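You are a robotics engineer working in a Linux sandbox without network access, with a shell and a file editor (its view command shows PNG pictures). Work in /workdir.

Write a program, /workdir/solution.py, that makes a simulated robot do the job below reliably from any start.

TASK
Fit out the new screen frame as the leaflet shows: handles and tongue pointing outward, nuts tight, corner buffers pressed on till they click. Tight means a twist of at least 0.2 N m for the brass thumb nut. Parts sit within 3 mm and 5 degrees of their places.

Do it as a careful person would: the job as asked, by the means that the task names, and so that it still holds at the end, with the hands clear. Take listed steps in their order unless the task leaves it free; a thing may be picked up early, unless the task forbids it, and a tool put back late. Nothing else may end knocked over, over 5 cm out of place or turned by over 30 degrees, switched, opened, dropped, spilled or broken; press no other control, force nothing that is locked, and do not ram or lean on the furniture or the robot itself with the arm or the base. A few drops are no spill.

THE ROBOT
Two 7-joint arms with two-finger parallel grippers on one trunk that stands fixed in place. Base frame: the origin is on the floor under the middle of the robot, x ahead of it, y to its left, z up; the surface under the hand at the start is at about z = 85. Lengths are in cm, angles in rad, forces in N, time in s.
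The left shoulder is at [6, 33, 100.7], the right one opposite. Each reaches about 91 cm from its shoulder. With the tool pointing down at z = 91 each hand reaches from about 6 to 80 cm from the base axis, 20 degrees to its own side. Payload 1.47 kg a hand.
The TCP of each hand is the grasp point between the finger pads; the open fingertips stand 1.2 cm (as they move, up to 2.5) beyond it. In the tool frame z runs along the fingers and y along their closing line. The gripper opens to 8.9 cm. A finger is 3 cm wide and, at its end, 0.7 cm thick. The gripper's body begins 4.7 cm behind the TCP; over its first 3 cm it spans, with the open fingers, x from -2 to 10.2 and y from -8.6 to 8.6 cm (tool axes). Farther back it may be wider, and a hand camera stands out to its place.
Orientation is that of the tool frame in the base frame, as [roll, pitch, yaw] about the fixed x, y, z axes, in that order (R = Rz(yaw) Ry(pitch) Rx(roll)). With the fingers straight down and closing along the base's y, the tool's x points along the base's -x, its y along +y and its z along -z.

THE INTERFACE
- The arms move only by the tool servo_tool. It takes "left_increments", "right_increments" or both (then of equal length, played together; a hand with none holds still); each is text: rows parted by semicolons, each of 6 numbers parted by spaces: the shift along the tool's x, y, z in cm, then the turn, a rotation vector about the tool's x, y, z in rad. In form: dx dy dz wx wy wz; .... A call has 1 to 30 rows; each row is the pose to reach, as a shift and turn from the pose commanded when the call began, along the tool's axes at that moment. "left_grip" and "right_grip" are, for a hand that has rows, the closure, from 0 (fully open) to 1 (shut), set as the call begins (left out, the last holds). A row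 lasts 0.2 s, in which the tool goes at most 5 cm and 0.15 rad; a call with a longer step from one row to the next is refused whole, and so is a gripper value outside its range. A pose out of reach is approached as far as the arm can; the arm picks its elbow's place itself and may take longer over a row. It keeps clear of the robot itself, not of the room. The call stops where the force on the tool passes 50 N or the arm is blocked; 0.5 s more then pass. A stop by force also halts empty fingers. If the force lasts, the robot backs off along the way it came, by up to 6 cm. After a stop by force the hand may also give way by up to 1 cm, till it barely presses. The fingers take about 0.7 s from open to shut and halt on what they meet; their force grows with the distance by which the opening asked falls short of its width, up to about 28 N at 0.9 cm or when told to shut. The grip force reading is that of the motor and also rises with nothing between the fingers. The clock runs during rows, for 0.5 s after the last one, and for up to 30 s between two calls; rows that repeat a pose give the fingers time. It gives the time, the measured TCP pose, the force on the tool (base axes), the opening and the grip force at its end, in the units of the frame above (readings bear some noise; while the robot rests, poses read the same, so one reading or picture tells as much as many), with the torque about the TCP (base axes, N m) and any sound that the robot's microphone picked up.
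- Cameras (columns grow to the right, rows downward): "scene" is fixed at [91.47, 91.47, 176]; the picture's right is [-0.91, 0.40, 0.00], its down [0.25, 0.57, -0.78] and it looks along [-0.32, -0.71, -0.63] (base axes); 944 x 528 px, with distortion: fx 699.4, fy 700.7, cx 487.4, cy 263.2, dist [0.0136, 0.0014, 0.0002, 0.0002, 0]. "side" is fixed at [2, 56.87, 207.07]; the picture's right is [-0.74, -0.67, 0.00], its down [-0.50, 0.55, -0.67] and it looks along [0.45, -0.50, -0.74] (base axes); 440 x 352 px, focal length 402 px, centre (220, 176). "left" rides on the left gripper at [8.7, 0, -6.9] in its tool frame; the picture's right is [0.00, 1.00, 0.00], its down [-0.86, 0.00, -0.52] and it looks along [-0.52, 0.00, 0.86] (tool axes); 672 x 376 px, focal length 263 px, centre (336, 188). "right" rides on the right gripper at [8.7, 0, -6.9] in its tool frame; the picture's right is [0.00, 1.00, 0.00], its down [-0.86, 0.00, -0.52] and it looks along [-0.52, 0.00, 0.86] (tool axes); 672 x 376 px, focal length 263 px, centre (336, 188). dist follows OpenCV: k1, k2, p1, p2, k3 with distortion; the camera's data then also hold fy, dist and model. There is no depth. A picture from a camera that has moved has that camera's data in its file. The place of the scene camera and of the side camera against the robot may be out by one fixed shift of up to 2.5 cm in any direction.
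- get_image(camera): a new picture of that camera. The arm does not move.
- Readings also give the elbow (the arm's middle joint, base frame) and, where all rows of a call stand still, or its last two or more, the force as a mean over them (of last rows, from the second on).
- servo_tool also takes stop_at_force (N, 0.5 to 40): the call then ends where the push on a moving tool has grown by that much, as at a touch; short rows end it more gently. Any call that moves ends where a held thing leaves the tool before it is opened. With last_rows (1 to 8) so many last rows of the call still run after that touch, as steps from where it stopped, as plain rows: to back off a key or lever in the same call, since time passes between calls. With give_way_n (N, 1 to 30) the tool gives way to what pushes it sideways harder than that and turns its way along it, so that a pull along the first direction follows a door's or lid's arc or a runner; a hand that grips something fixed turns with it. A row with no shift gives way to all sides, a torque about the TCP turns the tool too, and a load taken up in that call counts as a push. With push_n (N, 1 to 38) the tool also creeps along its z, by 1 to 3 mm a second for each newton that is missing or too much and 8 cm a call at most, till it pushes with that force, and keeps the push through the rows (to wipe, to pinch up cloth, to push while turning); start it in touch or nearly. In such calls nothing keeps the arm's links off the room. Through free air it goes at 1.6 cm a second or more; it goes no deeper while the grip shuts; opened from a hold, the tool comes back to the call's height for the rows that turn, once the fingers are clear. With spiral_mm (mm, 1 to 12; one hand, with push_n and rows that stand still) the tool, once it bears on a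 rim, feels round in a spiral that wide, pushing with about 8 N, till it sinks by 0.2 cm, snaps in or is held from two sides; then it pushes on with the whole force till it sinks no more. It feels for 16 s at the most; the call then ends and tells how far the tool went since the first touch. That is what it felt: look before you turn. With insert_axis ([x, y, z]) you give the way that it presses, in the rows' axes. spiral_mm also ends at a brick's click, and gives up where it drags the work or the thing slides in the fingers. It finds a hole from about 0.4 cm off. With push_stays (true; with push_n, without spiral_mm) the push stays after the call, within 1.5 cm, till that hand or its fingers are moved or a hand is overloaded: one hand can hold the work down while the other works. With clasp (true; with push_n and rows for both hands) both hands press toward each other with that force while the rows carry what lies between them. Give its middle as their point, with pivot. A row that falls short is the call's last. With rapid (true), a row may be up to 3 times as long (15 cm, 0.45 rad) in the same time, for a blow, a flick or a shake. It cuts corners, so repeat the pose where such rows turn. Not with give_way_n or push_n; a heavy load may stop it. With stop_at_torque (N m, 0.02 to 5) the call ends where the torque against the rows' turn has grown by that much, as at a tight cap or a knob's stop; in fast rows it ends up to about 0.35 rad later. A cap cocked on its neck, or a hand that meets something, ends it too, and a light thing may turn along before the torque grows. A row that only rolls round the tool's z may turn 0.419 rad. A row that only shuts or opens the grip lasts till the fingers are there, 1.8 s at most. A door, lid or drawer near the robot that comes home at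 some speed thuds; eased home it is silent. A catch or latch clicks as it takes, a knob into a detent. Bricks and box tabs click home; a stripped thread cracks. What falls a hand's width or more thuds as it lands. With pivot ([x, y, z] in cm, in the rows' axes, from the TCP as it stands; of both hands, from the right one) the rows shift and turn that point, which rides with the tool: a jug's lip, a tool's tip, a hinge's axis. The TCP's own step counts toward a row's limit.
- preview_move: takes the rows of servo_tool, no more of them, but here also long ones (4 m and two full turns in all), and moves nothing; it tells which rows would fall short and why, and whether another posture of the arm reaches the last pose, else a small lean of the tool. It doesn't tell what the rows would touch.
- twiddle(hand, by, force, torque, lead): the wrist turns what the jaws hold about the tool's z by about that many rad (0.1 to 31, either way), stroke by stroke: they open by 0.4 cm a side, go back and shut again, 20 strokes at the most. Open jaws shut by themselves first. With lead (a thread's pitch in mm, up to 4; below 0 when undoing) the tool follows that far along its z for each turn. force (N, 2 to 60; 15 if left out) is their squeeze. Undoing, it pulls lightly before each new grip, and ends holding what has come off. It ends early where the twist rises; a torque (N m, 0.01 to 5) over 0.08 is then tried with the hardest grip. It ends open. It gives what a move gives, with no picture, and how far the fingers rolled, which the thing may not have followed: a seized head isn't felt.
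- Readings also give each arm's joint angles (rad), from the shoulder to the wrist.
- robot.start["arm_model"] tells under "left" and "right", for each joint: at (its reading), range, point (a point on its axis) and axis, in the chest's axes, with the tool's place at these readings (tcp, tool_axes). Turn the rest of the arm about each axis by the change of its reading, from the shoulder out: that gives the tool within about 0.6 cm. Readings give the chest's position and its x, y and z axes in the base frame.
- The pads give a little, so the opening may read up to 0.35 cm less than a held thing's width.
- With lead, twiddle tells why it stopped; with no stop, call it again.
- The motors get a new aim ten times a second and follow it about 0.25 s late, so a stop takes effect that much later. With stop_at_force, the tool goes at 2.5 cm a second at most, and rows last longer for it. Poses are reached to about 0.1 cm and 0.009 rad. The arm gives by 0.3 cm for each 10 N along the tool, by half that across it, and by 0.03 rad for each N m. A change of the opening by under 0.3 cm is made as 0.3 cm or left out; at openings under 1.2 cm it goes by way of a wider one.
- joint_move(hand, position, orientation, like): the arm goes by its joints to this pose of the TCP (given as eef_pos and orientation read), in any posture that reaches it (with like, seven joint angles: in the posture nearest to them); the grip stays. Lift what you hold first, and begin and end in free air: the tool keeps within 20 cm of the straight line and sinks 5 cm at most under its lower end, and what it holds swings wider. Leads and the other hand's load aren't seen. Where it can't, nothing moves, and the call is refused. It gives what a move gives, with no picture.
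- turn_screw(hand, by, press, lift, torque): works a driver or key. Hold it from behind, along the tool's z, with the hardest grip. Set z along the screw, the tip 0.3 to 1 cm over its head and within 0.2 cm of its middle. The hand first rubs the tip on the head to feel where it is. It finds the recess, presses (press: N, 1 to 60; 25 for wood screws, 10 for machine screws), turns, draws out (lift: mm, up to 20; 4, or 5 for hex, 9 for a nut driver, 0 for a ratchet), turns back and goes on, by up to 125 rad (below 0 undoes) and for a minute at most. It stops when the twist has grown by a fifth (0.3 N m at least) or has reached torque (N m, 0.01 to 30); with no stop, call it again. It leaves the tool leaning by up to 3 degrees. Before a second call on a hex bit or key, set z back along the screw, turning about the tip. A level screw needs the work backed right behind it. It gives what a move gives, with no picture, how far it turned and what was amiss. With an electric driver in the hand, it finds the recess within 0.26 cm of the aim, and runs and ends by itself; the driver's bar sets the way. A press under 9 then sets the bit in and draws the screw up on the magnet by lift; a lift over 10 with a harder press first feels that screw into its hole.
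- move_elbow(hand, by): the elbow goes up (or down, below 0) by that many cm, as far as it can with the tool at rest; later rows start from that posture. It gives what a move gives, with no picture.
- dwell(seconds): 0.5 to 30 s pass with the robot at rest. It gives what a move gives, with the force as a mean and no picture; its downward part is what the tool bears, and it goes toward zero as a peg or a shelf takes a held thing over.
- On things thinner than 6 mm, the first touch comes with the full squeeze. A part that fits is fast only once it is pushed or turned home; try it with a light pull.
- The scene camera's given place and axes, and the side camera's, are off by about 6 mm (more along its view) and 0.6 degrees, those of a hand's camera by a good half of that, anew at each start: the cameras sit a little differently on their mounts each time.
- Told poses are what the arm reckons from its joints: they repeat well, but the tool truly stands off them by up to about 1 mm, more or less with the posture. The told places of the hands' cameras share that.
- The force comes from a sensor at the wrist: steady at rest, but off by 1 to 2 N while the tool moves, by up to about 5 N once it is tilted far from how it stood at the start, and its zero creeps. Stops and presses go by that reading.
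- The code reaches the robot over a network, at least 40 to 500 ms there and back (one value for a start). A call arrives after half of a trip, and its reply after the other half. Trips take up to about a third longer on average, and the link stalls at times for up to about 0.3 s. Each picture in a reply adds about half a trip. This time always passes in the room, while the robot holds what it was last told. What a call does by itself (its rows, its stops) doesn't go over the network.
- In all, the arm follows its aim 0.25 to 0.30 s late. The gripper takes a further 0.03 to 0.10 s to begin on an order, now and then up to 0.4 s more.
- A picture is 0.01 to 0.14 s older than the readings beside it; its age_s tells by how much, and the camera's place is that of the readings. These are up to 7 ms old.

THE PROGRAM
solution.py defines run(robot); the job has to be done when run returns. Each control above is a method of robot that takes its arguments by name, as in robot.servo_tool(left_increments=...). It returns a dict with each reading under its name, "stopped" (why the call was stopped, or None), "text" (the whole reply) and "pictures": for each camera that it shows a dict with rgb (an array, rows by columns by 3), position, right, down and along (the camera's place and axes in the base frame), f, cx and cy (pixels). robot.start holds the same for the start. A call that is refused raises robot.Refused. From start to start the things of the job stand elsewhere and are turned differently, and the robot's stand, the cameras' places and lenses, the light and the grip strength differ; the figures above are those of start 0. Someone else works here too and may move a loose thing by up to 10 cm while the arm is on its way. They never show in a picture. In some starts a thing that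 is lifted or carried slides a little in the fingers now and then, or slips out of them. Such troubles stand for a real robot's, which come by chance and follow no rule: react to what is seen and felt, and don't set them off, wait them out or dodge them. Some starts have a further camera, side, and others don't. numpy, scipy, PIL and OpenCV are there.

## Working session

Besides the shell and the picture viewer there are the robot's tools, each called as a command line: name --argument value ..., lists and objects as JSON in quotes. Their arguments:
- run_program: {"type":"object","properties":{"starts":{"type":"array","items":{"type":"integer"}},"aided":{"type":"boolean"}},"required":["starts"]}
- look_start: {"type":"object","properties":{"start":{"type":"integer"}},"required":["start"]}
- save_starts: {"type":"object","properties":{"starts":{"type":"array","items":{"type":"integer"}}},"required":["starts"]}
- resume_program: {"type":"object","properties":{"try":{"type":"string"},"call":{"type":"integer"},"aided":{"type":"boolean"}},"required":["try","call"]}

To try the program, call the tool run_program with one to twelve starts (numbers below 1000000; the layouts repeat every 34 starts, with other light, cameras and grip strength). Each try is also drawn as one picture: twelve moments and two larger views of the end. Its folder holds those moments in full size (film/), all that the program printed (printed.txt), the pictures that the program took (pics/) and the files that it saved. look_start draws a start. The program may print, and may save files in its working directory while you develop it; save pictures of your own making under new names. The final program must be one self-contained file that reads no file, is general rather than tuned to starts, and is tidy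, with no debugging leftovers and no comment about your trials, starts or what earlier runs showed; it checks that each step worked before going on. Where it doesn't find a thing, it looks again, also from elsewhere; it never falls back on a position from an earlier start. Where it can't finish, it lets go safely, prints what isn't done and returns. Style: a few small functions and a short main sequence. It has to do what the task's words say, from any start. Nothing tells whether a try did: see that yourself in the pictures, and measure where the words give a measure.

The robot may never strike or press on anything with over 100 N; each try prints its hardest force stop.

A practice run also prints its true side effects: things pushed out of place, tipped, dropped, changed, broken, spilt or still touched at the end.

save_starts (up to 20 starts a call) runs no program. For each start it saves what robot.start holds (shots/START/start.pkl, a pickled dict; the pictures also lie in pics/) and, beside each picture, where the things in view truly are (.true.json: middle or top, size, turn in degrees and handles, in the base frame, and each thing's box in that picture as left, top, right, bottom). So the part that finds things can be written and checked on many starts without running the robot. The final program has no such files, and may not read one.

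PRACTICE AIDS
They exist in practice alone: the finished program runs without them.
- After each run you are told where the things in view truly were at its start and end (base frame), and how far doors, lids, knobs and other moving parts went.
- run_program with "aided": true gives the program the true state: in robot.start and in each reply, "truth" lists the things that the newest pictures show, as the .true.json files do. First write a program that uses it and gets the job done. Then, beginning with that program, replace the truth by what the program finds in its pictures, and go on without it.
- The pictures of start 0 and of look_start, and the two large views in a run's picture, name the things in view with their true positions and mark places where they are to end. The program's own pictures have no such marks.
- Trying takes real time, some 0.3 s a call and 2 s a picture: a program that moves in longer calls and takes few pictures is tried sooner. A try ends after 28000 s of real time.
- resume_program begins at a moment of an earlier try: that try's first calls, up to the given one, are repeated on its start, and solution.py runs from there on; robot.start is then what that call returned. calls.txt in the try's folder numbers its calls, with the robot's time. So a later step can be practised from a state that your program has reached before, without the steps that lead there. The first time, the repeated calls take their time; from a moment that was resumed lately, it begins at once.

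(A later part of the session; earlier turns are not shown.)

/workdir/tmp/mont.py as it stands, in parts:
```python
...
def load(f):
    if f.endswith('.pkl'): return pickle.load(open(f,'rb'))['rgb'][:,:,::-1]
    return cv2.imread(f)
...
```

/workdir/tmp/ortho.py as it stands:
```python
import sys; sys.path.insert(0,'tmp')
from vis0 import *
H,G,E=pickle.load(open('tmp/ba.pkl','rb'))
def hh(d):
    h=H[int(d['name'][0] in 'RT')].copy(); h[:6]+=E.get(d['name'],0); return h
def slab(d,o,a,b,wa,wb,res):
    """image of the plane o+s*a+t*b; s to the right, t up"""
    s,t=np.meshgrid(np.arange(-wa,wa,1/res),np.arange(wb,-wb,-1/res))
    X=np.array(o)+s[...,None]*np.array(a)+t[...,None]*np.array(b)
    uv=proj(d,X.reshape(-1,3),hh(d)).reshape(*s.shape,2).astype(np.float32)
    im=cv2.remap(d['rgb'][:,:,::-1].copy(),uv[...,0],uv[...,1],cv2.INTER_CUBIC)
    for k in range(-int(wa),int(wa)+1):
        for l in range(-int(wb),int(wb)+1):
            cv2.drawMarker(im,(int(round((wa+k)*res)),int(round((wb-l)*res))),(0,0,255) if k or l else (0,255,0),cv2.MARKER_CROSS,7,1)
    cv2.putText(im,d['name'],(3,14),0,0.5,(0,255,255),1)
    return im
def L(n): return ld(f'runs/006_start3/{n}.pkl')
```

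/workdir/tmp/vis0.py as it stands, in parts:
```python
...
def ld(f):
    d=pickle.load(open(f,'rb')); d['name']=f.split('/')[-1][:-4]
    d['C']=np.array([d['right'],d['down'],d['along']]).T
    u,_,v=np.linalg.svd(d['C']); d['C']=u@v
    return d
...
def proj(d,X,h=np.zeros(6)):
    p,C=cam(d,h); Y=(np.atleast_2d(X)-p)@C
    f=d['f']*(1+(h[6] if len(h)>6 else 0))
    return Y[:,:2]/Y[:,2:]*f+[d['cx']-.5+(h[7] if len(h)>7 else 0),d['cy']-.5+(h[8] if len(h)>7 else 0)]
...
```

View /workdir/tmp/a.png

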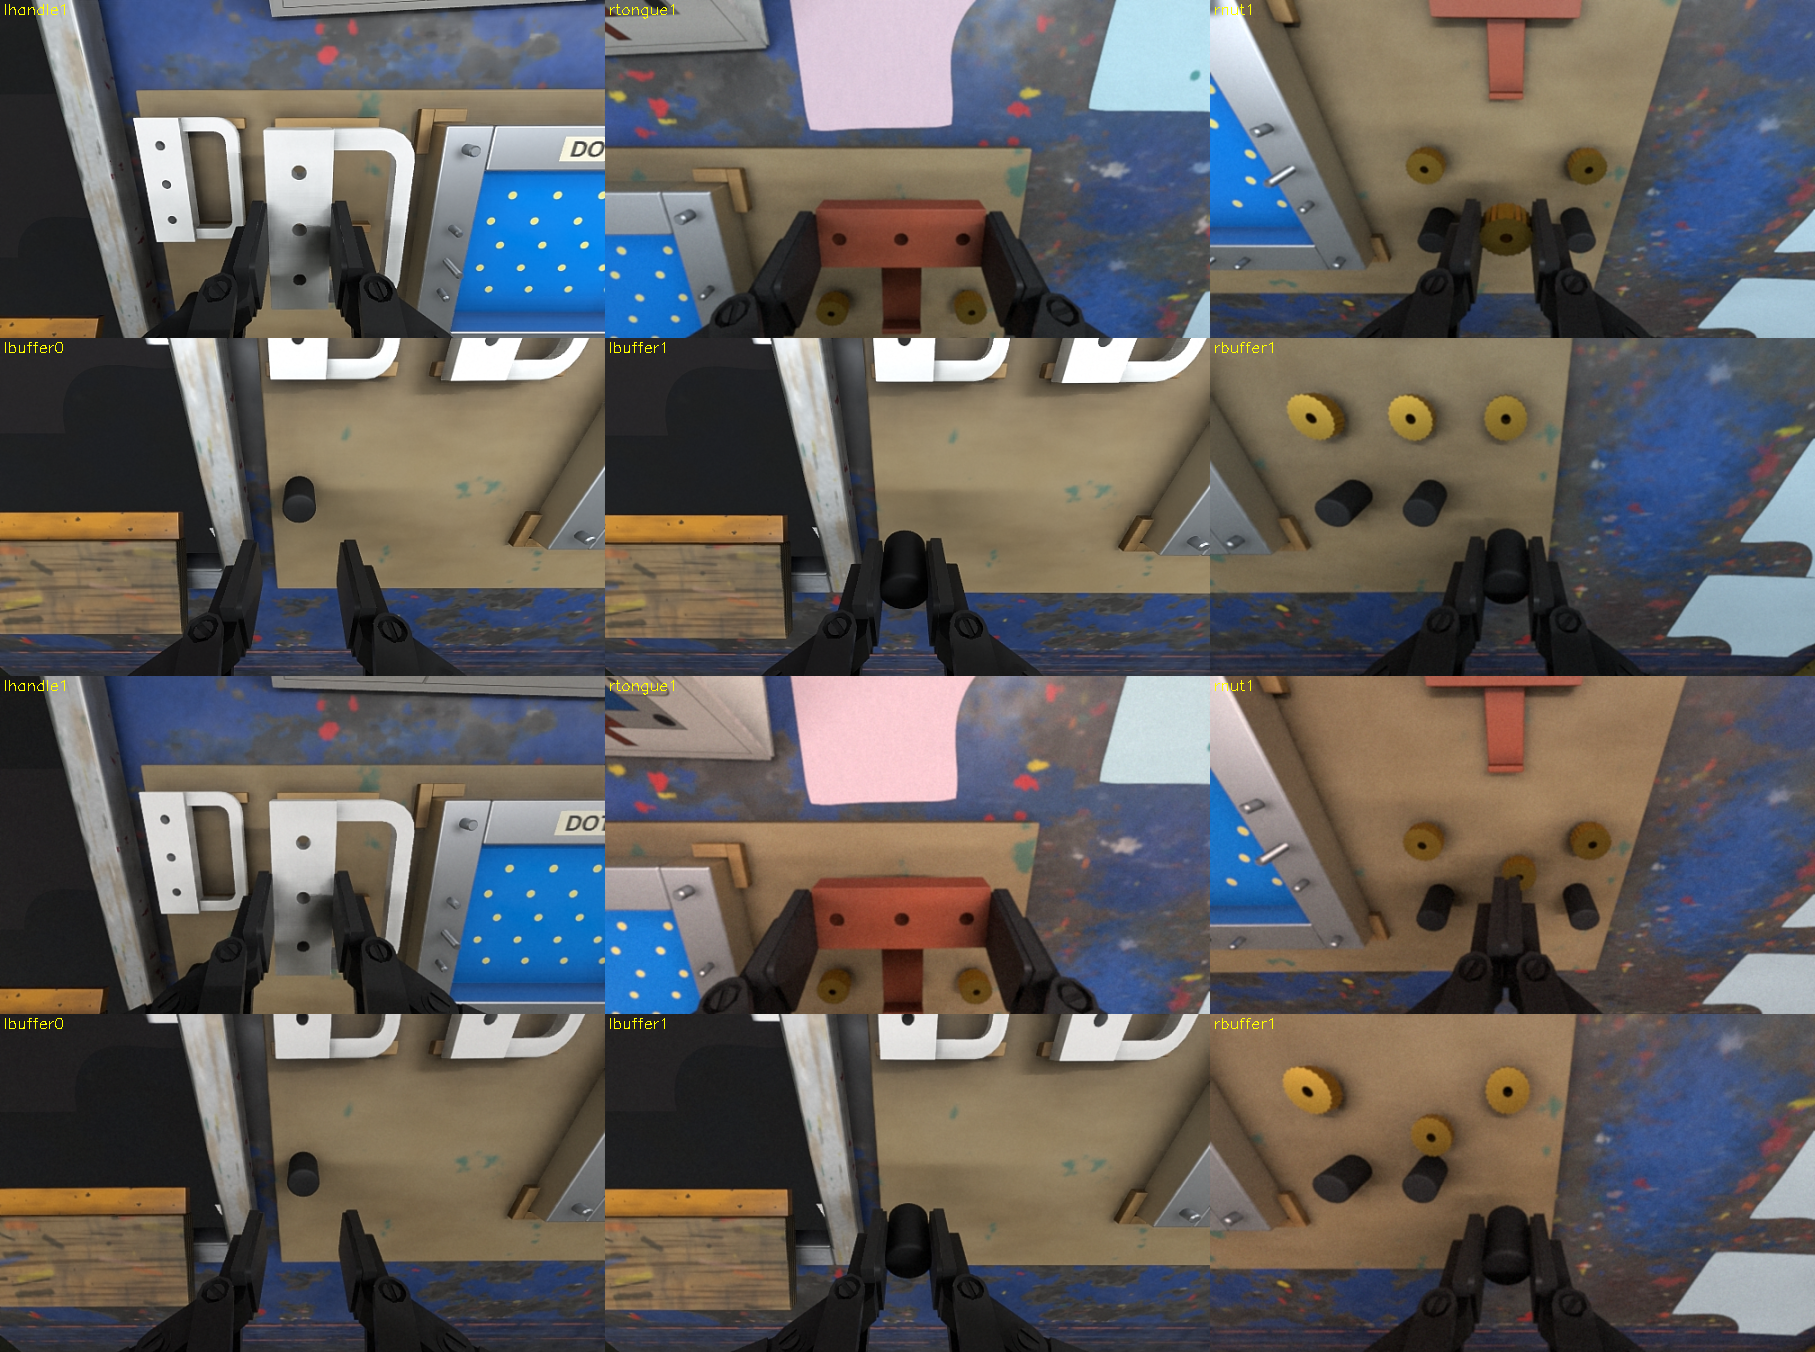

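```bash
cd /workdir; cut -c1-260 runs/012_start3/printed.txt | head -70; echo; cut -c1-330 runs/014_start3/printed.txt | head -50; echo; cut -c1-330 runs/013_start3/printed.txt | head -30
```

```text
None
 > right [ 67.52 -10.3   93.2 ] f [ 0.1  0.1 -0.1] m [0.0, 0.01, 0.01] w 4.11 0.0 {'stopped': None, 'time_s': 157.6}
   q [ 0.393  0.709 -0.068  1.131  0.054  1.309  0.391] real 1.6 [2.793, -3.665]
 > right [ 67.46 -10.36  93.18] f [-1.8 -1.8  0.2] m [0.17, 0.08, -0.02] w 2.49 27.9 {'stopped': None, 'time_s': 162.0, 'right hand out of reach, approached as far as the arm can': 'row 9 (row 9: joint 7 at its end (1 is at the shoulder); short by 0.0 cm and 0
   q [ 0.963  1.239 -1.571  1.054  1.286  1.744  3.063] real 17.1 [0.0, -6.283]
 > right [ 67.48 -10.19  93.21] f [0.  0.6 0.2] m [-0.06, 0.0, 0.0] w 3.85 0.1 {'stopped': None, 'time_s': 166.2}
   q [ 0.939  1.052 -1.248  1.075  0.976  1.573 -1.478] real 5.0 [4.538, -1.745]
 > right [ 67.45 -10.32  93.11] f [ 0.3 -1.2  0.1] m [-0.06, -0.03, -0.01] w 2.49 28.2 {'stopped': None, 'time_s': 170.2}
   q [ 0.976  1.243 -1.578  1.07   1.288  1.737  3.056] real 17.0 [0.0, -6.283]
   T m1 brass thumb nut [67.5, -10.3, 91.0] -159.0 0
   T m1 brass thumb nut [66.9, -25.0, 87.0] -90.0 0
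   T m1 brass thumb nut [66.9, -31.0, 87.0] -90.0 0
 > right [ 67.5  -10.34  93.11] f [ 0.2 -0.5 -0.1] m [0.07, 0.04, 0.0] w 3.85 0.1 {'stopped': None, 'time_s': 174.6}
   q [ 0.939  1.052 -1.25   1.079  0.976  1.571 -1.477] real 4.4 [4.538, -1.745]
 > right [ 67.48 -10.31  93.03] f [-0.1  0.4  0.5] m [-0.02, 0.07, 0.0] w 2.49 28.3 {'stopped': None, 'time_s': 179.0}
   q [ 0.972  1.244 -1.578  1.065  1.292  1.738  3.06 ] real 15.8 [0.0, -6.283]
 > right [ 67.44 -10.27  92.99] f [ 0.5 -0.3  0.2] m [0.06, 0.06, 0.0] w 3.85 0.1 {'stopped': None, 'time_s': 183.3}
   q [ 0.944  1.056 -1.255  1.084  0.983  1.571 -1.484] real 4.7 [4.538, -1.745]
 > right [ 67.43 -10.29  92.94] f [ 0.  -0.2  0.5] m [-0.01, -0.01, -0.02] w 2.53 27.8 {'stopped': None, 'time_s': 187.4}
   q [ 0.976  1.25  -1.585  1.072  1.3    1.742  3.06 ] real 14.5 [0.0, -6.283]
   T m3 brass thumb nut [67.4, -10.3, 90.8] 21.0 0
   T m3 brass thumb nut [66.9, -25.0, 87.0] -90.0 0
   T m3 brass thumb nut [66.9, -31.0, 87.0] -90.0 0
 > right [ 67.49 -10.34  92.99] f [-0.4  0.3  0.3] m [-0.04, -0.06, 0.0] w 3.85 0.1 {'stopped': None, 'time_s': 191.7}
   q [ 0.939  1.061 -1.257  1.077  0.983  1.576 -1.48 ] real 3.4 [4.538, -1.571]
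 > right [ 67.51 -10.32  92.86] f [-0.7 -0.5  0.3] m [0.02, -0.11, -0.02] w 2.53 27.9 {'stopped': None, 'time_s': 195.8}
   q [ 0.972  1.25  -1.581  1.066  1.299  1.74   3.058] real 17.6 [0.0, -6.283]
 > right [ 67.47 -10.3   92.84] f [ 0.4 -0.4 -0.5] m [0.06, 0.06, 0.01] w 3.85 0.0 {'stopped': None, 'time_s': 200.1}
   q [ 0.946  1.065 -1.264  1.082  0.988  1.573 -1.485] real 4.4 [4.538, -1.571]
 > right [ 67.47 -10.31  92.8 ] f [-0.1  0.2  0.2] m [-0.09, 0.03, 0.02] w 2.49 27.8 {'stopped': None, 'time_s': 204.3}
   q [ 0.974  1.253 -1.583  1.068  1.3    1.74   3.06 ] real 16.9 [0.0, -6.283]
   T m5 brass thumb nut [67.5, -10.3, 90.7] -159.0 0
   T m5 brass thumb nut [66.9, -25.0, 87.0] -90.0 0
   T m5 brass thumb nut [66.9, -31.0, 87.0] -90.0 0
 > right [ 67.43 -10.27  92.76] f [ 0.  -0.2 -0.2] m [0.02, -0.02, 0.0] w 3.85 0.1 {'stopped': None, 'time_s': 208.6}
   q [ 0.944  1.068 -1.267  1.082  0.997  1.576 -1.489] real 4.3 [4.538, -1.571]
 > right [ 67.49 -10.31  92.72] f [0.  0.6 0.7] m [-0.15, 0.05, -0.1] w 2.49 27.8 {'stopped': 'stopped in row 12 (right hand): the torque grew by the amount asked; the commanded pose is now the measured one', 'time_s': 213.0}
   q [ 0.974  1.251 -1.58   1.068  1.297  1.738  3.004] real 14.9 [0.0, -6.109]
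   T m6 brass thumb nut [67.4, -10.3, 90.6] -66.0 0
   T m6 brass thumb nut [66.9, -25.0, 87.0] -90.0 0
   T m6 brass thumb nut [66.9, -31.0, 87.0] -90.0 0

  roll -3.60 [ 67.43 -10.3   92.7 ] yaw 0.478 f [ 0.4  0.1 -0.4] m [-0.02, 0.06, 0.0] w 3.85 None 4.1
 > right [ 67.42 -10.3   92.72] f [0.1 0.2 0.2] m [-0.03, 0.01, 0.0] w 4.05 0.1 {'stopped': 'the twist at the wrist rose to the torque asked for', 'time_s': 231.2, 'fingers rolled': 0.785, 'strokes': 2}
48.637900829315186 [ 0.951  1.025 -1.206  1.117  0.932  1.522 -0.614]
   T n5 brass thumb nut [67.4, -10.3, 90.6] -81.0 0
   T n5 brass thumb nut [66.9, -25.0, 87.0] -90.0 0
   T n5 brass thumb nut [66.9, -31.0, 87.0] -90.0 0
 > right [ 67.44 -10.28  92.72] f [0.1 0.3 0.3] m [-0.04, 0.01, 0.01] w 3.85 0.1 {'stopped': 'the twist at the wrist rose to the torque asked for', 'time_s': 243.1, 'fingers rolled': 0.017, 'strokes': 2}
37.668641567230225 [ 0.949  1.016 -1.19   1.119  0.916  1.513 -0.545]
   T n5 brass thumb nut [67.4, -10.3, 90.6] -84.0 0
   T n5 brass thumb nut [66.9, -25.0, 87.0] -90.0 0
   T n5 brass thumb nut [66.9, -31.0, 87.0] -90.0 0
right err [ 0.   -0.03 -0.11] [0. 0. 0.] q [ 0.916  0.986 -1.187  1.047  0.888  1.573 -0.52 ] f [-0.2 -0.2  0.1] w 3.85 None t 244.2
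right err [0.03 0.01 0.04] [0.006 0.004 0.003] q [ 1.155  0.935 -1.557  1.593  0.939  1.552  0.356] f [0.4 0.2 0.2] w 3.85 None t 247.0
right err [0.02 0.   0.07] [-0.005 -0.002  0.001] q [ 1.449  1.098 -1.702  1.854  0.953  1.223  0.375] f [ 0.   0.2 -0.2] w 3.85 None t 248.4
right err [-0.06 -0.01  0.01] [-0.005 -0.002 -0.   ] q [ 1.482  1.1   -1.714  1.876  0.949  1.225  0.384] f [0.1 0.1 0.5] w 3.85 None t 249.3
right err [ 0.07  0.01 -0.02] [0.004 0.002 0.001] q [ 1.473  1.173 -1.597  1.955  1.073  1.119  0.354] f [0.  0.2 0.2] w 3.85 None t 251.2
 > right [ 60.37 -24.38  90.03] f [-0.2  0.2  0.3] m [-0.02, -0.02, 0.0] w 2.24 27.6 {'stopped': None, 'time_s': 252.2}
   T ba corner buffer [61.0, 34.5, 87.8] -90.0 0
   T ba corner buffer [60.9, -19.0, 87.8] -90.0 0
   T ba corner buffer [61.0, -25.0, 87.8] -90.0 0
   T ba corner buffer [60.9, -31.0, 87.8] -90.0 0
right err [-0.07 -0.03 -0.03] [0.005 0.    0.002] q [ 1.475  1.11  -1.719  1.873  0.967  1.241  0.375] f [-0.1  0.4  0.1] w 2.24 None t 254.2
right err [ 0.04 -0.02  0.07] [-0.001 -0.001 -0.   ] q [ 0.915  1.058 -1.262  1.065  1.066  1.243 -0.26 ] f [0.4 0.1 0.1] w 2.24 None t 256.6
right err [ 0.01 -0.01 -0.11] [-0.001 -0.001 -0.002] q [ 0.944  1.084 -1.229  1.143  1.084  1.162 -0.286] f [-0.4  0.3  0. ] w 2.24 None t 257.7
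right err [ 0.02 -0.03  0.04] [-0.001 -0.001 -0.002] q [ 0.942  1.082 -1.23   1.141  1.084  1.166 -0.286] f [-0.3  0.   0.1] w 2.24 None t 258.8
   T b3 corner buffer [61.0, 34.5, 87.8] -90.0 0
   T b3 corner buffer [60.9, -19.0, 87.8] -90.0 0
   T b3 corner buffer [76.8, -10.3, 91.6] -35.0 0
   T b3 corner buffer [60.9, -31.0, 87.8] -90.0 0
right err [-0.01  0.03  1.24] [-0.002  0.001 -0.003] q [ 0.951  1.105 -1.251  1.15   1.117  1.168 -0.297] f [-0.3  0.5  0. ] w 2.24 stopped in row 7 (right hand): the force on the tool changed by as much as was asked; the commanded pose now lies on the row's line, as far along as the tool got t 260.9
 > right [ 75.94 -10.42  93.17] f [-0.3  0.5  0. ] m [-0.03, 0.04, -0.01] w 2.24 27.8 {'stopped': "stopped in row 7 (right hand): the force on the tool changed by as much as was asked; the commanded pose now lies on the row's line, as far along as the tool got", 'time_s': 260.9}
[-0.01   0.028  0.74 ]
   T b4 corner buffer [61.0, 34.5, 87.8] -90.0 0
   T b4 corner buffer [60.9, -19.0, 87.8] -90.0 0
   T b4 corner buffer [76.8, -10.3, 90.9] -35.0 0
   T b4 corner buffer [60.9, -31.0, 87.8] -90.0 0
right err [-0.02  0.01  0.92] [-0.001 -0.001 -0.002] q [ 0.955  1.107 -1.241  1.162  1.115  1.152 -0.3  ] f [-0.3  0.2  1.1] w 2.35 stopped in row 10 (right hand): the force on the tool changed by as much as was asked; the commanded pose now lies on the row's line, as far along as the tool got t 263.8
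 > right [ 75.93 -10.44  92.55] f [-0.3  0.2  1.1] m [-0.03, 0.0, 0.0] w 2.35 27.5 {'stopped': "stopped in row 10 (right hand): the force on the tool changed by as much as was asked; the commanded pose now lies on the row's line, as far along as the tool got", 'time_s': 263.8}
[-0.02   0.008  0.12 ]
   T b58 corner buffer [61.0, 34.5, 87.8] -90.0 0
   T b58 corner buffer [60.9, -19.0, 87.8] -90.0 0
   T b58 corner buffer [76.8, -10.3, 90.3] -35.0 0
   T b58 corner buffer [60.9, -31.0, 87.8] -90.0 0
right err [-0.01  0.02  0.89] [-0.001 -0.002  0.006] q [ 0.955  1.105 -1.236  1.164  1.115  1.145 -0.312] f [-6.7 -1.3 11.2] w 2.35 None t 266.1
 > right [ 75.94 -10.43  92.52] f [-6.7 -1.3 11.2] m [-0.04, 0.15, 0.0] w 2.35 27.9 {'stopped': None, 'time_s': 266.1}
[-0.01   0.018  0.09 ]
   T b514 corner buffer [61.0, 34.5, 87.8] -90.0 0
   T b514 corner buffer [60.9, -19.0, 87.8] -90.0 0
   T b514 corner buffer [76.8, -10.3, 90.3] -35.0 0
   T b514 corner buffer [60.9, -31.0, 87.8] -90.0 0

  roll -3.60 [ 67.43 -10.3   92.7 ] yaw 0.478 f [ 0.4  0.1 -0.4] m [-0.02, 0.06, 0.0] w 3.85 None 3.3
 > right [ 67.45 -10.28  92.72] f [-0.1 -0.1  0.2] m [-0.03, -0.04, 0.0] w 2.68 28.4 {'stopped': None, 'time_s': 217.6}
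  roll 0.10 [ 67.45 -10.28  92.72] yaw 0.389 f [ 0.4 -0.2  0.1] m [-0.09, 0.0, 0.24] w 2.68 None 3.6
  roll 0.10 [ 67.46 -10.28  92.72] yaw 0.283 f [0.3 0.  0.1] m [-0.02, -0.02, 0.13] w 2.68 None 3.7
  roll 0.10 [ 67.46 -10.28  92.72] yaw 0.184 f [0.3 0.2 0.4] m [-0.05, 0.01, 0.1] w 2.68 None 4.8
  roll 0.10 [ 67.47 -10.28  92.72] yaw 0.082 f [0.7 0.5 0.3] m [-0.09, 0.01, 0.02] w 2.64 None 4.5
   T k3 brass thumb nut [67.4, -10.3, 90.6] -72.0 0
   T k3 brass thumb nut [66.9, -25.0, 87.0] -90.0 0
   T k3 brass thumb nut [66.9, -31.0, 87.0] -90.0 0
  roll 0.10 [ 67.47 -10.29  92.72] yaw -0.024 f [-0.2  0.4  0.1] m [-0.07, -0.02, -0.09] w 2.55 None 5.6
  roll 0.10 [ 67.48 -10.29  92.73] yaw -0.110 f [-0.3 -0.6  0.3] m [0.0, 0.08, 0.24] w 2.49 None 4.9
  roll 0.10 [ 67.49 -10.29  92.72] yaw -0.213 f [ 1.2 -0.3  0.3] m [-0.01, 0.02, 0.33] w 2.53 None 5.1
  roll 0.10 [ 67.49 -10.3   92.72] yaw -0.311 f [ 0.3 -0.9  0.2] m [0.04, 0.04, 0.44] w 2.53 None 5.8
   T k7 brass thumb nut [67.4, -10.3, 90.6] -84.0 0
   T k7 brass thumb nut [66.9, -25.0, 87.0] -90.0 0
  roll 0.10 [ 67.48 -10.31  92.72] yaw -0.410 f [-0.1 -1.2  0.1] m [0.13, -0.16, 0.34] w 2.55 None 5.9
  roll 0.10 [ 67.47 -10.32  92.72] yaw -0.510 f [-0.5 -0.3  1.1] m [-0.05, 0.1, 0.3] w 2.64 None 3.7
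  roll 0.10 [ 67.46 -10.32  92.71] yaw -0.613 f [-1.7 -0.2  1.6] m [-0.11, 0.1, 0.23] w 2.68 None 3.2
  roll 0.10 [ 67.46 -10.33  92.71] yaw -0.714 f [-1.4  0.   0.9] m [0.0, -0.09, 0.11] w 2.68 None 3.4
   T k11 brass thumb nut [67.4, -10.3, 90.6] -87.0 0
   T k11 brass thumb nut [66.9, -25.0, 87.0] -90.0 0
```

```bash
cd /workdir; cut -c1-300 runs/011_start3/printed.txt | head -40; echo; cut -c1-300 runs/009_start3/printed.txt | head -50; python3 -c "
import pickle
d=pickle.load(open('shots/3/start.pkl','rb'))
print(d.keys()); print(d['arm_model']['left']); print(d['text'][:1500])"
```

```text
right err [0.   0.04 0.01] [-0.004 -0.001 -0.005] q [ 0.579  0.611 -0.518  1.288  0.295  1.319  1.642] f [-0.3  0.   0.2] w 8.89 None t 115.9
right err [-0.01  0.01  0.02] [0.005 0.002 0.009] q [ 0.572  0.609 -0.513  1.285  0.3    1.323  1.625] f [0.2 0.  0.2] w 4.2 None t 116.8
right err [ 0.01 -0.06 -0.05] [-0.005  0.004 -0.001] q [ 0.583  0.656 -0.494  1.417  0.318  1.152  1.618] f [-0.4 -0.3 -0.1] w 4.2 None t 118.7
 > right [ 67.01 -19.06  89.04] f [-0.1 -0.1  0. ] m [0.03, -0.02, 0.0] w 2.73 28.3 {'stopped': None, 'time_s': 120.5}
   T na brass thumb nut [67.0, -19.0, 87.0] -90.0 1
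   T na brass thumb nut [66.9, -25.0, 87.0] -90.0 0
   T na brass thumb nut [66.9, -31.0, 87.0] -90.0 0
right err [-0.01 -0.03  0.03] [ 0.003  0.002 -0.002] q [ 0.564  0.607 -0.503  1.286  0.291  1.321  1.637] f [ 0.   0.  -0.2] w 2.73 None t 122.5
right err [-0.01  0.   -0.06] [-0.005 -0.002 -0.002] q [ 0.571  0.723 -0.37   1.089  0.243  1.368  1.286] f [ 0.6 -0.2 -1. ] w 2.73 None t 124.2
right err [-0.06  0.03  0.05] [ 0.004 -0.002 -0.002] q [ 0.572  0.721 -0.365  1.133  0.25   1.326  1.279] f [-0.3  0.1 -0.6] w 2.73 None t 125.2
right err [ 0.06 -0.01  0.02] [-0.001 -0.002  0.005] q [ 0.571  0.728 -0.365  1.122  0.246  1.33   1.276] f [0.  0.5 0.2] w 2.73 None t 126.3
   T n3 brass thumb nut [67.5, -10.2, 91.8] -60.0 1
   T n3 brass thumb nut [66.9, -25.0, 87.0] -90.0 0
   T n3 brass thumb nut [66.9, -31.0, 87.0] -90.0 0
right err [-0.03 -0.04  0.92] [0.002 0.    0.   ] q [ 0.571  0.728 -0.363  1.14   0.248  1.316  1.278] f [-0.1  0.   0.4] w 2.68 stopped in row 6 (right hand): the force on the tool changed by as much as was asked; the commanded pose now lies on the row's line, as far along as the tool got t 128.3
 > right [ 67.51 -10.4   93.26] f [-0.1  0.   0.4] m [-0.02, 0.01, 0.0] w 2.68 27.7 {'stopped': "stopped in row 6 (right hand): the force on the tool changed by as much as was asked; the commanded pose now lies on the row's line, as far along as the tool got", 'time_s': 128.3}
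[-0.027 -0.036 -0.08 ]
   T n4 brass thumb nut [67.5, -10.3, 91.2] -60.0 0
   T n4 brass thumb nut [66.9, -25.0, 87.0] -90.0 0
   T n4 brass thumb nut [66.9, -31.0, 87.0] -90.0 0
 > right [ 67.47 -10.3   93.16] f [ 0.1 -0.1 -0.1] m [0.02, 0.01, 0.0] w 4.11 0.0 {'stopped': None, 'time_s': 156.3, 'fingers rolled': 6.301, 'strokes': 4}
78.28354287147522 [ 0.499  0.719 -0.244  1.133  0.178  1.316  1.339]
   T n5 brass thumb nut [67.5, -10.3, 91.1] -61.0 0
   T n5 brass thumb nut [66.9, -25.0, 87.0] -90.0 0
   T n5 brass thumb nut [66.9, -31.0, 87.0] -90.0 0

 > left [67.88 12.35 91.32] f [-2.9  1.8 14.2] m [0.04, 0.4, 0.01] w 3.19 27.3 {'stopped': None, 'time_s': 34.6}
   real 10.0
   T h5 screen handle [74.0, 32.5, 87.6] -90.0 0
   T h5 screen handle [67.5, 14.3, 89.2] 90.0 0
left err [-0.01  0.04 -1.24] [0. 0. 0.] q [ 0.166  0.927  0.365  0.717 -0.237  1.658 -2.738] f [-0.2  0.2 -0.3] w 4.6 None t 37.4
   T h6 screen handle [74.0, 32.5, 87.6] -90.0 0
   T h6 screen handle [67.5, 14.3, 89.2] 90.0 0
left err [ 0.02 -0.04  0.1 ] [-0.004 -0.     0.004] q [ 0.086  0.489  0.131  1.346 -0.059  1.309 -1.351] f [0. 0. 0.] w 4.6 None t 41.1
left err [ 0.03 -0.05  0.06] [ 0.003  0.002 -0.004] q [ 0.157  0.386 -0.127  1.581  0.044  0.918  0.019] f [-0.2 -0.4  0.5] w 4.6 None t 44.5
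left err [-0.01 -0.07  0.  ] [0.003 0.    0.004] q [ 0.089  0.4   -0.127  1.7    0.093  0.611 -0.079] f [-0.5 -0.6  0.6] w 4.99 None t 46.4
left err [-0.03  0.09 -0.08] [-0.001  0.002 -0.001] q [ 0.068  0.476 -0.105  1.766  0.122  0.468 -0.11 ] f [-0.4 -0.8  0.5] w 4.99 None t 49.0
 > left [72.95 34.57 90.05] f [-0.2 -0.4  0.6] m [0.06, -0.05, 0.04] w 3.19 27.5 {'stopped': None, 'time_s': 50.3}
   T ia screen handle [74.0, 32.5, 87.6] -90.0 0
   T ia screen handle [67.5, 14.3, 89.2] 90.0 0
left err [-0.02  0.04 -0.04] [-0.001  0.002 -0.001] q [ 0.077  0.398 -0.117  1.702  0.098  0.613 -0.091] f [-0.2 -0.7 -0.1] w 3.19 None t 51.9
left err [ 0.02 -0.02 -0.05] [0.    0.002 0.   ] q [ 0.077  0.389 -0.119  1.684  0.094  0.637 -0.087] f [-0.4 -0.3 -0.2] w 3.19 None t 52.8
left err [0.   0.08 0.03] [ 0.002 -0.006  0.001] q [ 0.778  0.752 -0.143  1.091 -0.218  0.967  0.784] f [-0.4 -0.2  0.1] w 3.19 None t 56.6
left err [-0.01 -0.1   0.01] [-0.002  0.001  0.001] q [ 0.777  0.775 -0.141  1.133 -0.218  0.909  0.799] f [-0.3 -0.7  0. ] w 3.19 None t 58.5
left err [-0.03  0.01 -0.  ] [-0.002  0.001  0.001] q [ 0.777  0.771 -0.141  1.14  -0.218  0.906  0.799] f [-0.4 -0.4  0. ] w 3.19 None t 59.5
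   T i3 screen handle [67.5, -12.4, 91.4] -90.0 2
   T i3 screen handle [67.5, 14.3, 89.2] 90.0 0
left err [0.04 0.03 0.75] [ 0.    -0.004  0.002] q [ 0.78   0.784 -0.147  1.18  -0.229  0.852  0.817] f [-0.6  0.   0.9] w 3.19 stopped in row 10 (left hand): the force on the tool changed by as much as was asked; the commanded pose now lies on the row's line, as far along as the tool got t 62.4
 > left [ 66.49 -10.36  91.9 ] f [-0.6  0.   0.9] m [0.08, 0.0, 0.04] w 3.19 27.7 {'stopped': "stopped in row 10 (left hand): the force on the tool changed by as much as was asked; the commanded pose now lies on the row's line, as far along as the tool got", 'time_s': 62.4, 'stopped in row 10 (left 
   T i4 screen handle [67.5, -12.4, 89.3] -90.0 1
   T i4 screen handle [67.5, 14.3, 89.2] 90.0 0
 > left [ 66.32 -10.27  91.77] f [ 0.5 -0.8  1.3] m [0.09, 0.01, 0.04] w 3.19 28.3 {'stopped': 'stopped in row 2 (left hand): it sank and bears again, or is held from two sides; the commanded pose is now the measured one', 'time_s': 68.4, 'the left tool went since the first touch': [-0.15, 0.1, -0.0
   real 27.8
   T i5 screen handle [67.4, -12.3, 89.2] -90.0 0
   T i5 screen handle [67.5, 14.3, 89.2] 90.0 0
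dict_keys(['stopped', 'text', 'time_s', 'left_eef_pos', 'left_orientation', 'left_wrist_force', 'left_moment', 'left_grip_width', 'left_grasp_force', 'left_joint angles', 'left_elbow', 'right_eef_pos', 'right_orientation', 'right_wrist_force', 'right_moment', 'right_grip_width', 'right_grasp_force', 'right_joint angles', 'right_elbow', 'chest position', 'chest axes', 'pictures', 'arm_model'])
{'at': [1.15576, -0.40125, -0.43878, 1.69559, -0.17157, 1.80938, -2.43421], 'range': [[-3.05433, 3.05433], [-2.02458, 2.05949], [-3.05433, 3.05433], [-0.05236, 3.15905], [-3.05433, 3.05433], [-1.65806, 3.10669], [-3.05433, 3.05433]], 'point': [[6.0, 33.0, 0.0], [6.0, 33.0, 0.0], [1.39, 43.47, 26.97], [5.19, 40.37, 28.83], [29.98, 20.93, 44.34], [29.98, 20.93, 44.34], [35.76, 15.99, 34.64]], 'axis': [[0.0, 0.0, -1.0], [0.9151, 0.4032, 0.0], [0.1575, -0.3574, -0.9206], [0.6708, 0.7229, -0.1659], [-0.7387, 0.6312, -0.2362], [0.6496, 0.7603, 0.0], [0.0001, -0.0001, 1.0]], 'slides': [False, False, False, False, False, False, False], 'tcp': [35.76, 15.99, 19.66], 'tool_axes': [[-1.0, -0.0003, 0.0001], [-0.0003, 1.0, 0.0001], [-0.0001, 0.0001, -1.0]]}
time_s: 0.0
left_eef_pos: [35.76, 15.99, 120.35]
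left_orientation: [-3.141, 0.0, -3.142]
left_wrist_force: [0.0, 0.0, 0.0]
left_moment: [0.0, 0.0, 0.0]
left_grip_width: 8.89
left_grasp_force: 0.1
left_joint angles: [1.155, -0.401, -0.438, 1.695, -0.171, 1.81, -2.435]
left_elbow: [5.19, 40.39, 129.51]
right_eef_pos: [35.43, -16.63, 121.31]
right_orientation: [3.142, 0.0, -3.141]
right_wrist_force: [0.0, 0.0, 0.0]
right_moment: [0.0, 0.0, 0.0]
right_grip_width: 8.89
right_grasp_force: 0.1
right_joint angles: [1.236, -0.422, -0.487, 1.667, -0.201, 1.847, -2.41]
right_elbow: [5.81, -41.19, 129.3]
chest position: [-0.01, 0.03, 100.71]
chest axes: [[1.0, -0.0002, 0.0], [0.0002, 1.0, 0.0], [0.0, 0.0, 1.0]]
```

```bash
cd /workdir; cat > tmp/t.py <<'E'
import sys; sys.path.insert(0,'tmp')
from vis0 import *
def ext(w): return np.sqrt(5.5**2-(w/2-0.9)**2)-3.0
ims=[]
for f in ['runs/015_start5/rtongue0.pkl','runs/015_start5/lhandle0.pkl','runs/015_start5/lbuffer1.pkl','runs/015_start7/rnut1.pkl']:
    d=ld(f); im=np.clip((d['rgb'][:,:,::-1]/255.)**0.5*255,0,255).astype(np.uint8); S=2
    im=cv2.resize(im,None,fx=S,fy=S,interpolation=cv2.INTER_CUBIC); w=d['w']
    prof=[(0,0.7),(1.5,1.0),(3,1.7),(4.2,2.8),(6,4.2)]
    for s in (1,-1):
        for h,t in prof:
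            P=np.array([[x,s*(w/2+y),ext(w)-h] for x,y in ((1.5,0),(1.5,t),(-1.5,t),(-1.5,0))])
            uv=(proj(d,P@d['R'].T+d['p'])+.5)*S-.5
            cv2.polylines(im,[uv.round().astype(np.int32)],True,(0,255,0),1)
    ims.append(im[300:,200:-200])
cv2.imwrite('tmp/a.png',np.vstack([np.hstack(ims[:2]),np.hstack(ims[2:])]))
E
python3 tmp/t.py; python3 - <<'E'
import pickle,numpy as np
for s in range(0,36):
    d=pickle.load(open(f'/workdir/shots/{s}/start.pkl','rb'))
    print(s,d['left_eef_pos'],d['right_eef_pos'],d['left_joint angles'][6],d['right_joint angles'][6],d['chest position'])
E
```

```text
0 [35.66, 59.88, 118.17] [34.91, -60.74, 110.49] 2.428 2.381 [0.01, 0.0, 100.71]
1 [35.73, 59.83, 111.64] [34.81, -17.89, 119.6] 2.412 -2.424 [0.01, 0.0, 100.69]
2 [36.44, 14.31, 114.99] [35.5, -16.56, 117.49] -2.429 -2.389 [-0.0, 0.01, 100.7]
3 [35.76, 15.99, 120.35] [35.43, -16.63, 121.31] -2.435 -2.41 [-0.01, 0.03, 100.71]
4 [37.49, 11.38, 120.64] [34.92, -60.7, 117.75] -2.52 2.358 [0.01, -0.01, 100.71]
5 [35.69, 59.86, 110.96] [34.92, -17.86, 119.29] 2.423 -2.396 [0.0, -0.0, 100.69]
6 [35.74, 59.85, 112.18] [34.91, -60.69, 114.12] 2.429 2.379 [-0.0, 0.0, 100.69]
7 [34.7, 18.16, 120.18] [34.09, -19.14, 118.59] -2.552 -2.388 [0.01, -0.02, 100.71]
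8 [37.23, 12.13, 120.32] [34.91, -60.7, 110.91] -2.501 2.395 [-0.01, -0.01, 100.7]
9 [35.76, 15.99, 121.07] [34.87, -60.74, 116.37] -2.466 2.395 [0.01, 0.01, 100.7]
10 [35.78, 15.84, 120.06] [34.9, -60.76, 113.48] -2.459 2.405 [0.02, 0.01, 100.7]
11 [37.1, 12.52, 114.78] [36.7, -13.74, 118.91] -2.452 -2.457 [0.0, -0.01, 100.71]
12 [36.66, 13.84, 114.75] [34.9, -60.71, 115.01] -2.512 2.398 [0.0, -0.02, 100.68]
13 [35.27, 17.22, 117.9] [34.92, -60.71, 116.71] -2.543 2.395 [-0.0, -0.0, 100.71]
14 [37.17, 12.44, 114.14] [34.89, -60.72, 112.7] -2.503 2.428 [0.01, -0.0, 100.7]
15 [35.95, 15.8, 120.25] [35.45, -16.58, 121.06] -2.461 -2.409 [-0.01, -0.01, 100.69]
16 [35.71, 59.84, 114.88] [34.86, -60.7, 111.06] 2.421 2.407 [0.02, -0.01, 100.71]
17 [35.29, 17.05, 117.68] [34.87, -60.76, 116.44] -2.494 2.424 [-0.02, 0.01, 100.71]
18 [35.7, 59.87, 111.15] [35.37, -16.75, 118.37] 2.421 -2.393 [-0.01, -0.01, 100.7]
19 [35.74, 59.87, 113.37] [34.89, -60.74, 113.54] 2.409 2.396 [0.0, -0.0, 100.71]
20 [36.38, 14.54, 120.35] [35.6, -16.29, 120.38] -2.475 -2.436 [-0.02, -0.01, 100.7]
21 [35.73, 59.83, 117.59] [34.88, -60.74, 112.3] 2.4 2.421 [-0.01, -0.01, 100.71]
22 [35.43, 16.7, 120.92] [36.66, -13.82, 120.27] -2.381 -2.464 [0.01, 0.01, 100.68]
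23 [34.89, 17.69, 121.32] [34.89, -60.75, 113.9] -2.557 2.405 [0.0, -0.0, 100.68]
24 [35.72, 59.86, 113.74] [34.89, -60.73, 116.03] 2.409 2.398 [0.0, -0.02, 100.7]
25 [35.54, 16.44, 119.77] [34.9, -60.71, 111.52] -2.463 2.381 [0.0, 0.01, 100.7]
26 [35.72, 59.85, 114.16] [34.88, -60.76, 111.67] 2.421 2.403 [-0.01, 0.0, 100.7]
27 [35.71, 59.83, 110.81] [34.83, -60.77, 116.71] 2.424 2.393 [0.01, 0.0, 100.71]
28 [37.38, 11.75, 110.59] [36.22, -14.75, 119.36] -2.485 -2.477 [-0.01, -0.02, 100.71]
29 [35.1, 17.41, 119.57] [34.87, -60.75, 116.52] -2.454 2.403 [0.01, 0.02, 100.7]
30 [41.57, 20.39, 116.23] [34.86, -60.79, 113.49] -2.443 2.403 [-0.0, -0.0, 100.7]
31 [36.34, 14.67, 120.2] [34.87, -60.72, 114.11] -2.48 2.443 [0.0, 0.01, 100.71]
32 [37.29, 11.89, 111.71] [34.29, -18.93, 121.28] -2.44 -2.433 [0.0, -0.0, 100.71]
33 [35.71, 59.85, 112.28] [35.72, -16.08, 119.04] 2.429 -2.398 [-0.0, 0.01, 100.69]
34 [35.51, 16.46, 120.32] [34.87, -60.7, 114.5] -2.503 2.398 [0.01, -0.01, 100.7]
35 [34.91, 17.73, 117.14] [34.93, -60.7, 112.89] -2.492 2.402 [-0.01, 0.01, 100.71]
```

View /workdir/tmp/a.png

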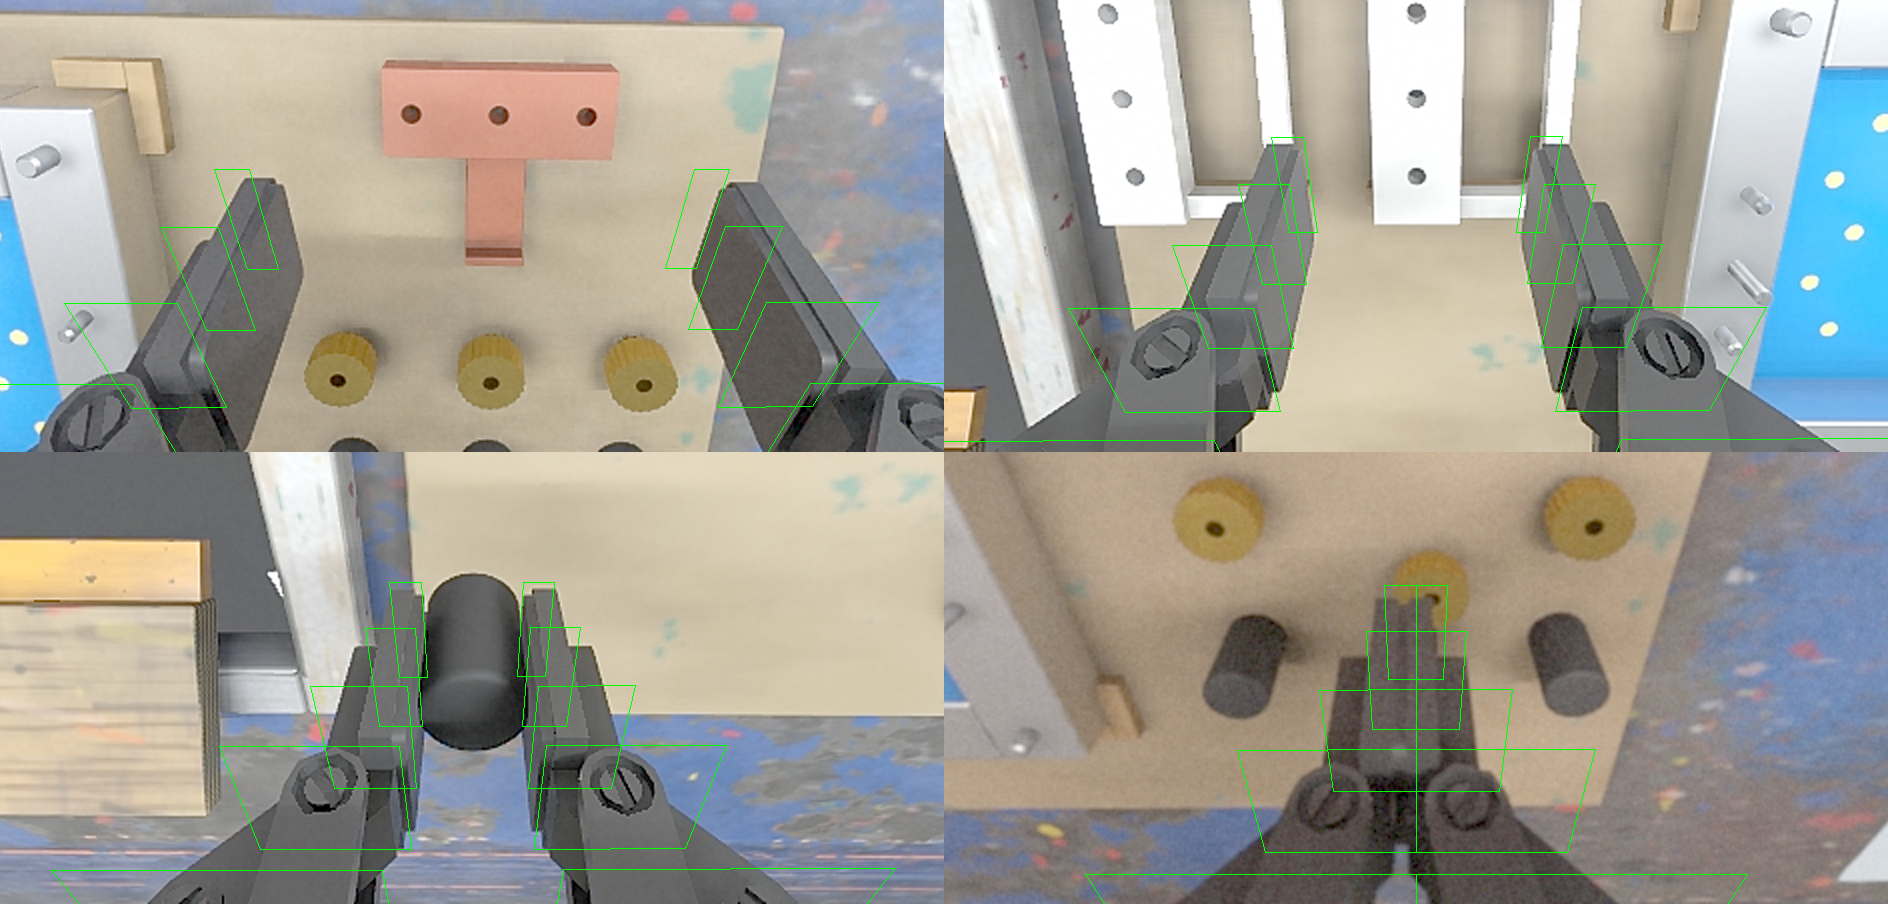

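```bash
cd /workdir; cat > tmp/t.py <<'E'
import sys; sys.path.insert(0,'tmp')
from ortho import *
for s in range(4,12):
    d=ld(f'runs/015_start{s}/rtongue0.pkl'); print(s,d['w'],d['f'],d['p'])
def box(im,d,c,h,z0,z1,S,col):
    P=np.array([[c[0]+a*h[0],c[1]+b*h[1],z] for z in (z0,z1) for a,b in ((1,1),(1,-1),(-1,-1),(-1,1))])
    uv=((proj(d,P,hh(d))+.5)*S-.5)*16
    for k in (0,4): cv2.polylines(im,[uv[k:k+4].round().astype(np.int32)],True,col,1,cv2.LINE_AA,4)
ims=[]
for n in ['H02','H03','T01','T02','T03','G075']:
    d=L(n); S=3; im=cv2.resize(d['rgb'][:,:,::-1],None,fx=S,fy=S,interpolation=cv2.INTER_CUBIC)
    if n[0]!='T':
        box(im,d,(74,24.2),(5,1.6),87,88.2,S,(0,255,0)); box(im,d,(74,24.2-5.17),(3.3,.43),87.0,87.9,S,(0,0,255)); box(im,d,(74+4.57,24.2-2.8),(.43,1.2),87.0,87.9,S,(0,0,255));box(im,d,(74-4.57,24.2-2.8),(.43,1.2),87.0,87.9,S,(0,0,255))
        c=[74,22.2,87.5]
    else:
        box(im,d,(78,-25),(1.6,4),86.2,87.4,S,(0,255,0)); box(im,d,(78-3.8,-25),(2.2,1.1),86.2,86.6,S,(255,0,0)); c=[76,-25,87]
    u,v=(proj(d,c,hh(d))[0]*S).astype(int); im=np.pad(im,((300,300),(300,300),(0,0)))[v:v+600,u:u+600]
    ims.append(im)
cv2.imwrite('tmp/a.png',np.vstack([np.hstack(ims[:3]),np.hstack(ims[3:])]))
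E
python3 tmp/t.py
```

```text
4 8.89 262.7 [ 77.55 -25.1   95.21]
5 8.89 262.7 [ 77.64 -24.79  95.38]
6 8.87 262.7 [ 77.67 -25.24  95.5 ]
7 8.89 262.7 [ 77.64 -24.93  95.24]
8 8.88 262.7 [ 77.72 -25.08  95.33]
9 8.87 262.7 [ 77.62 -25.17  95.21]
10 8.89 262.7 [ 77.66 -25.05  95.45]
11 8.9 262.7 [ 77.57 -24.96  95.21]
```

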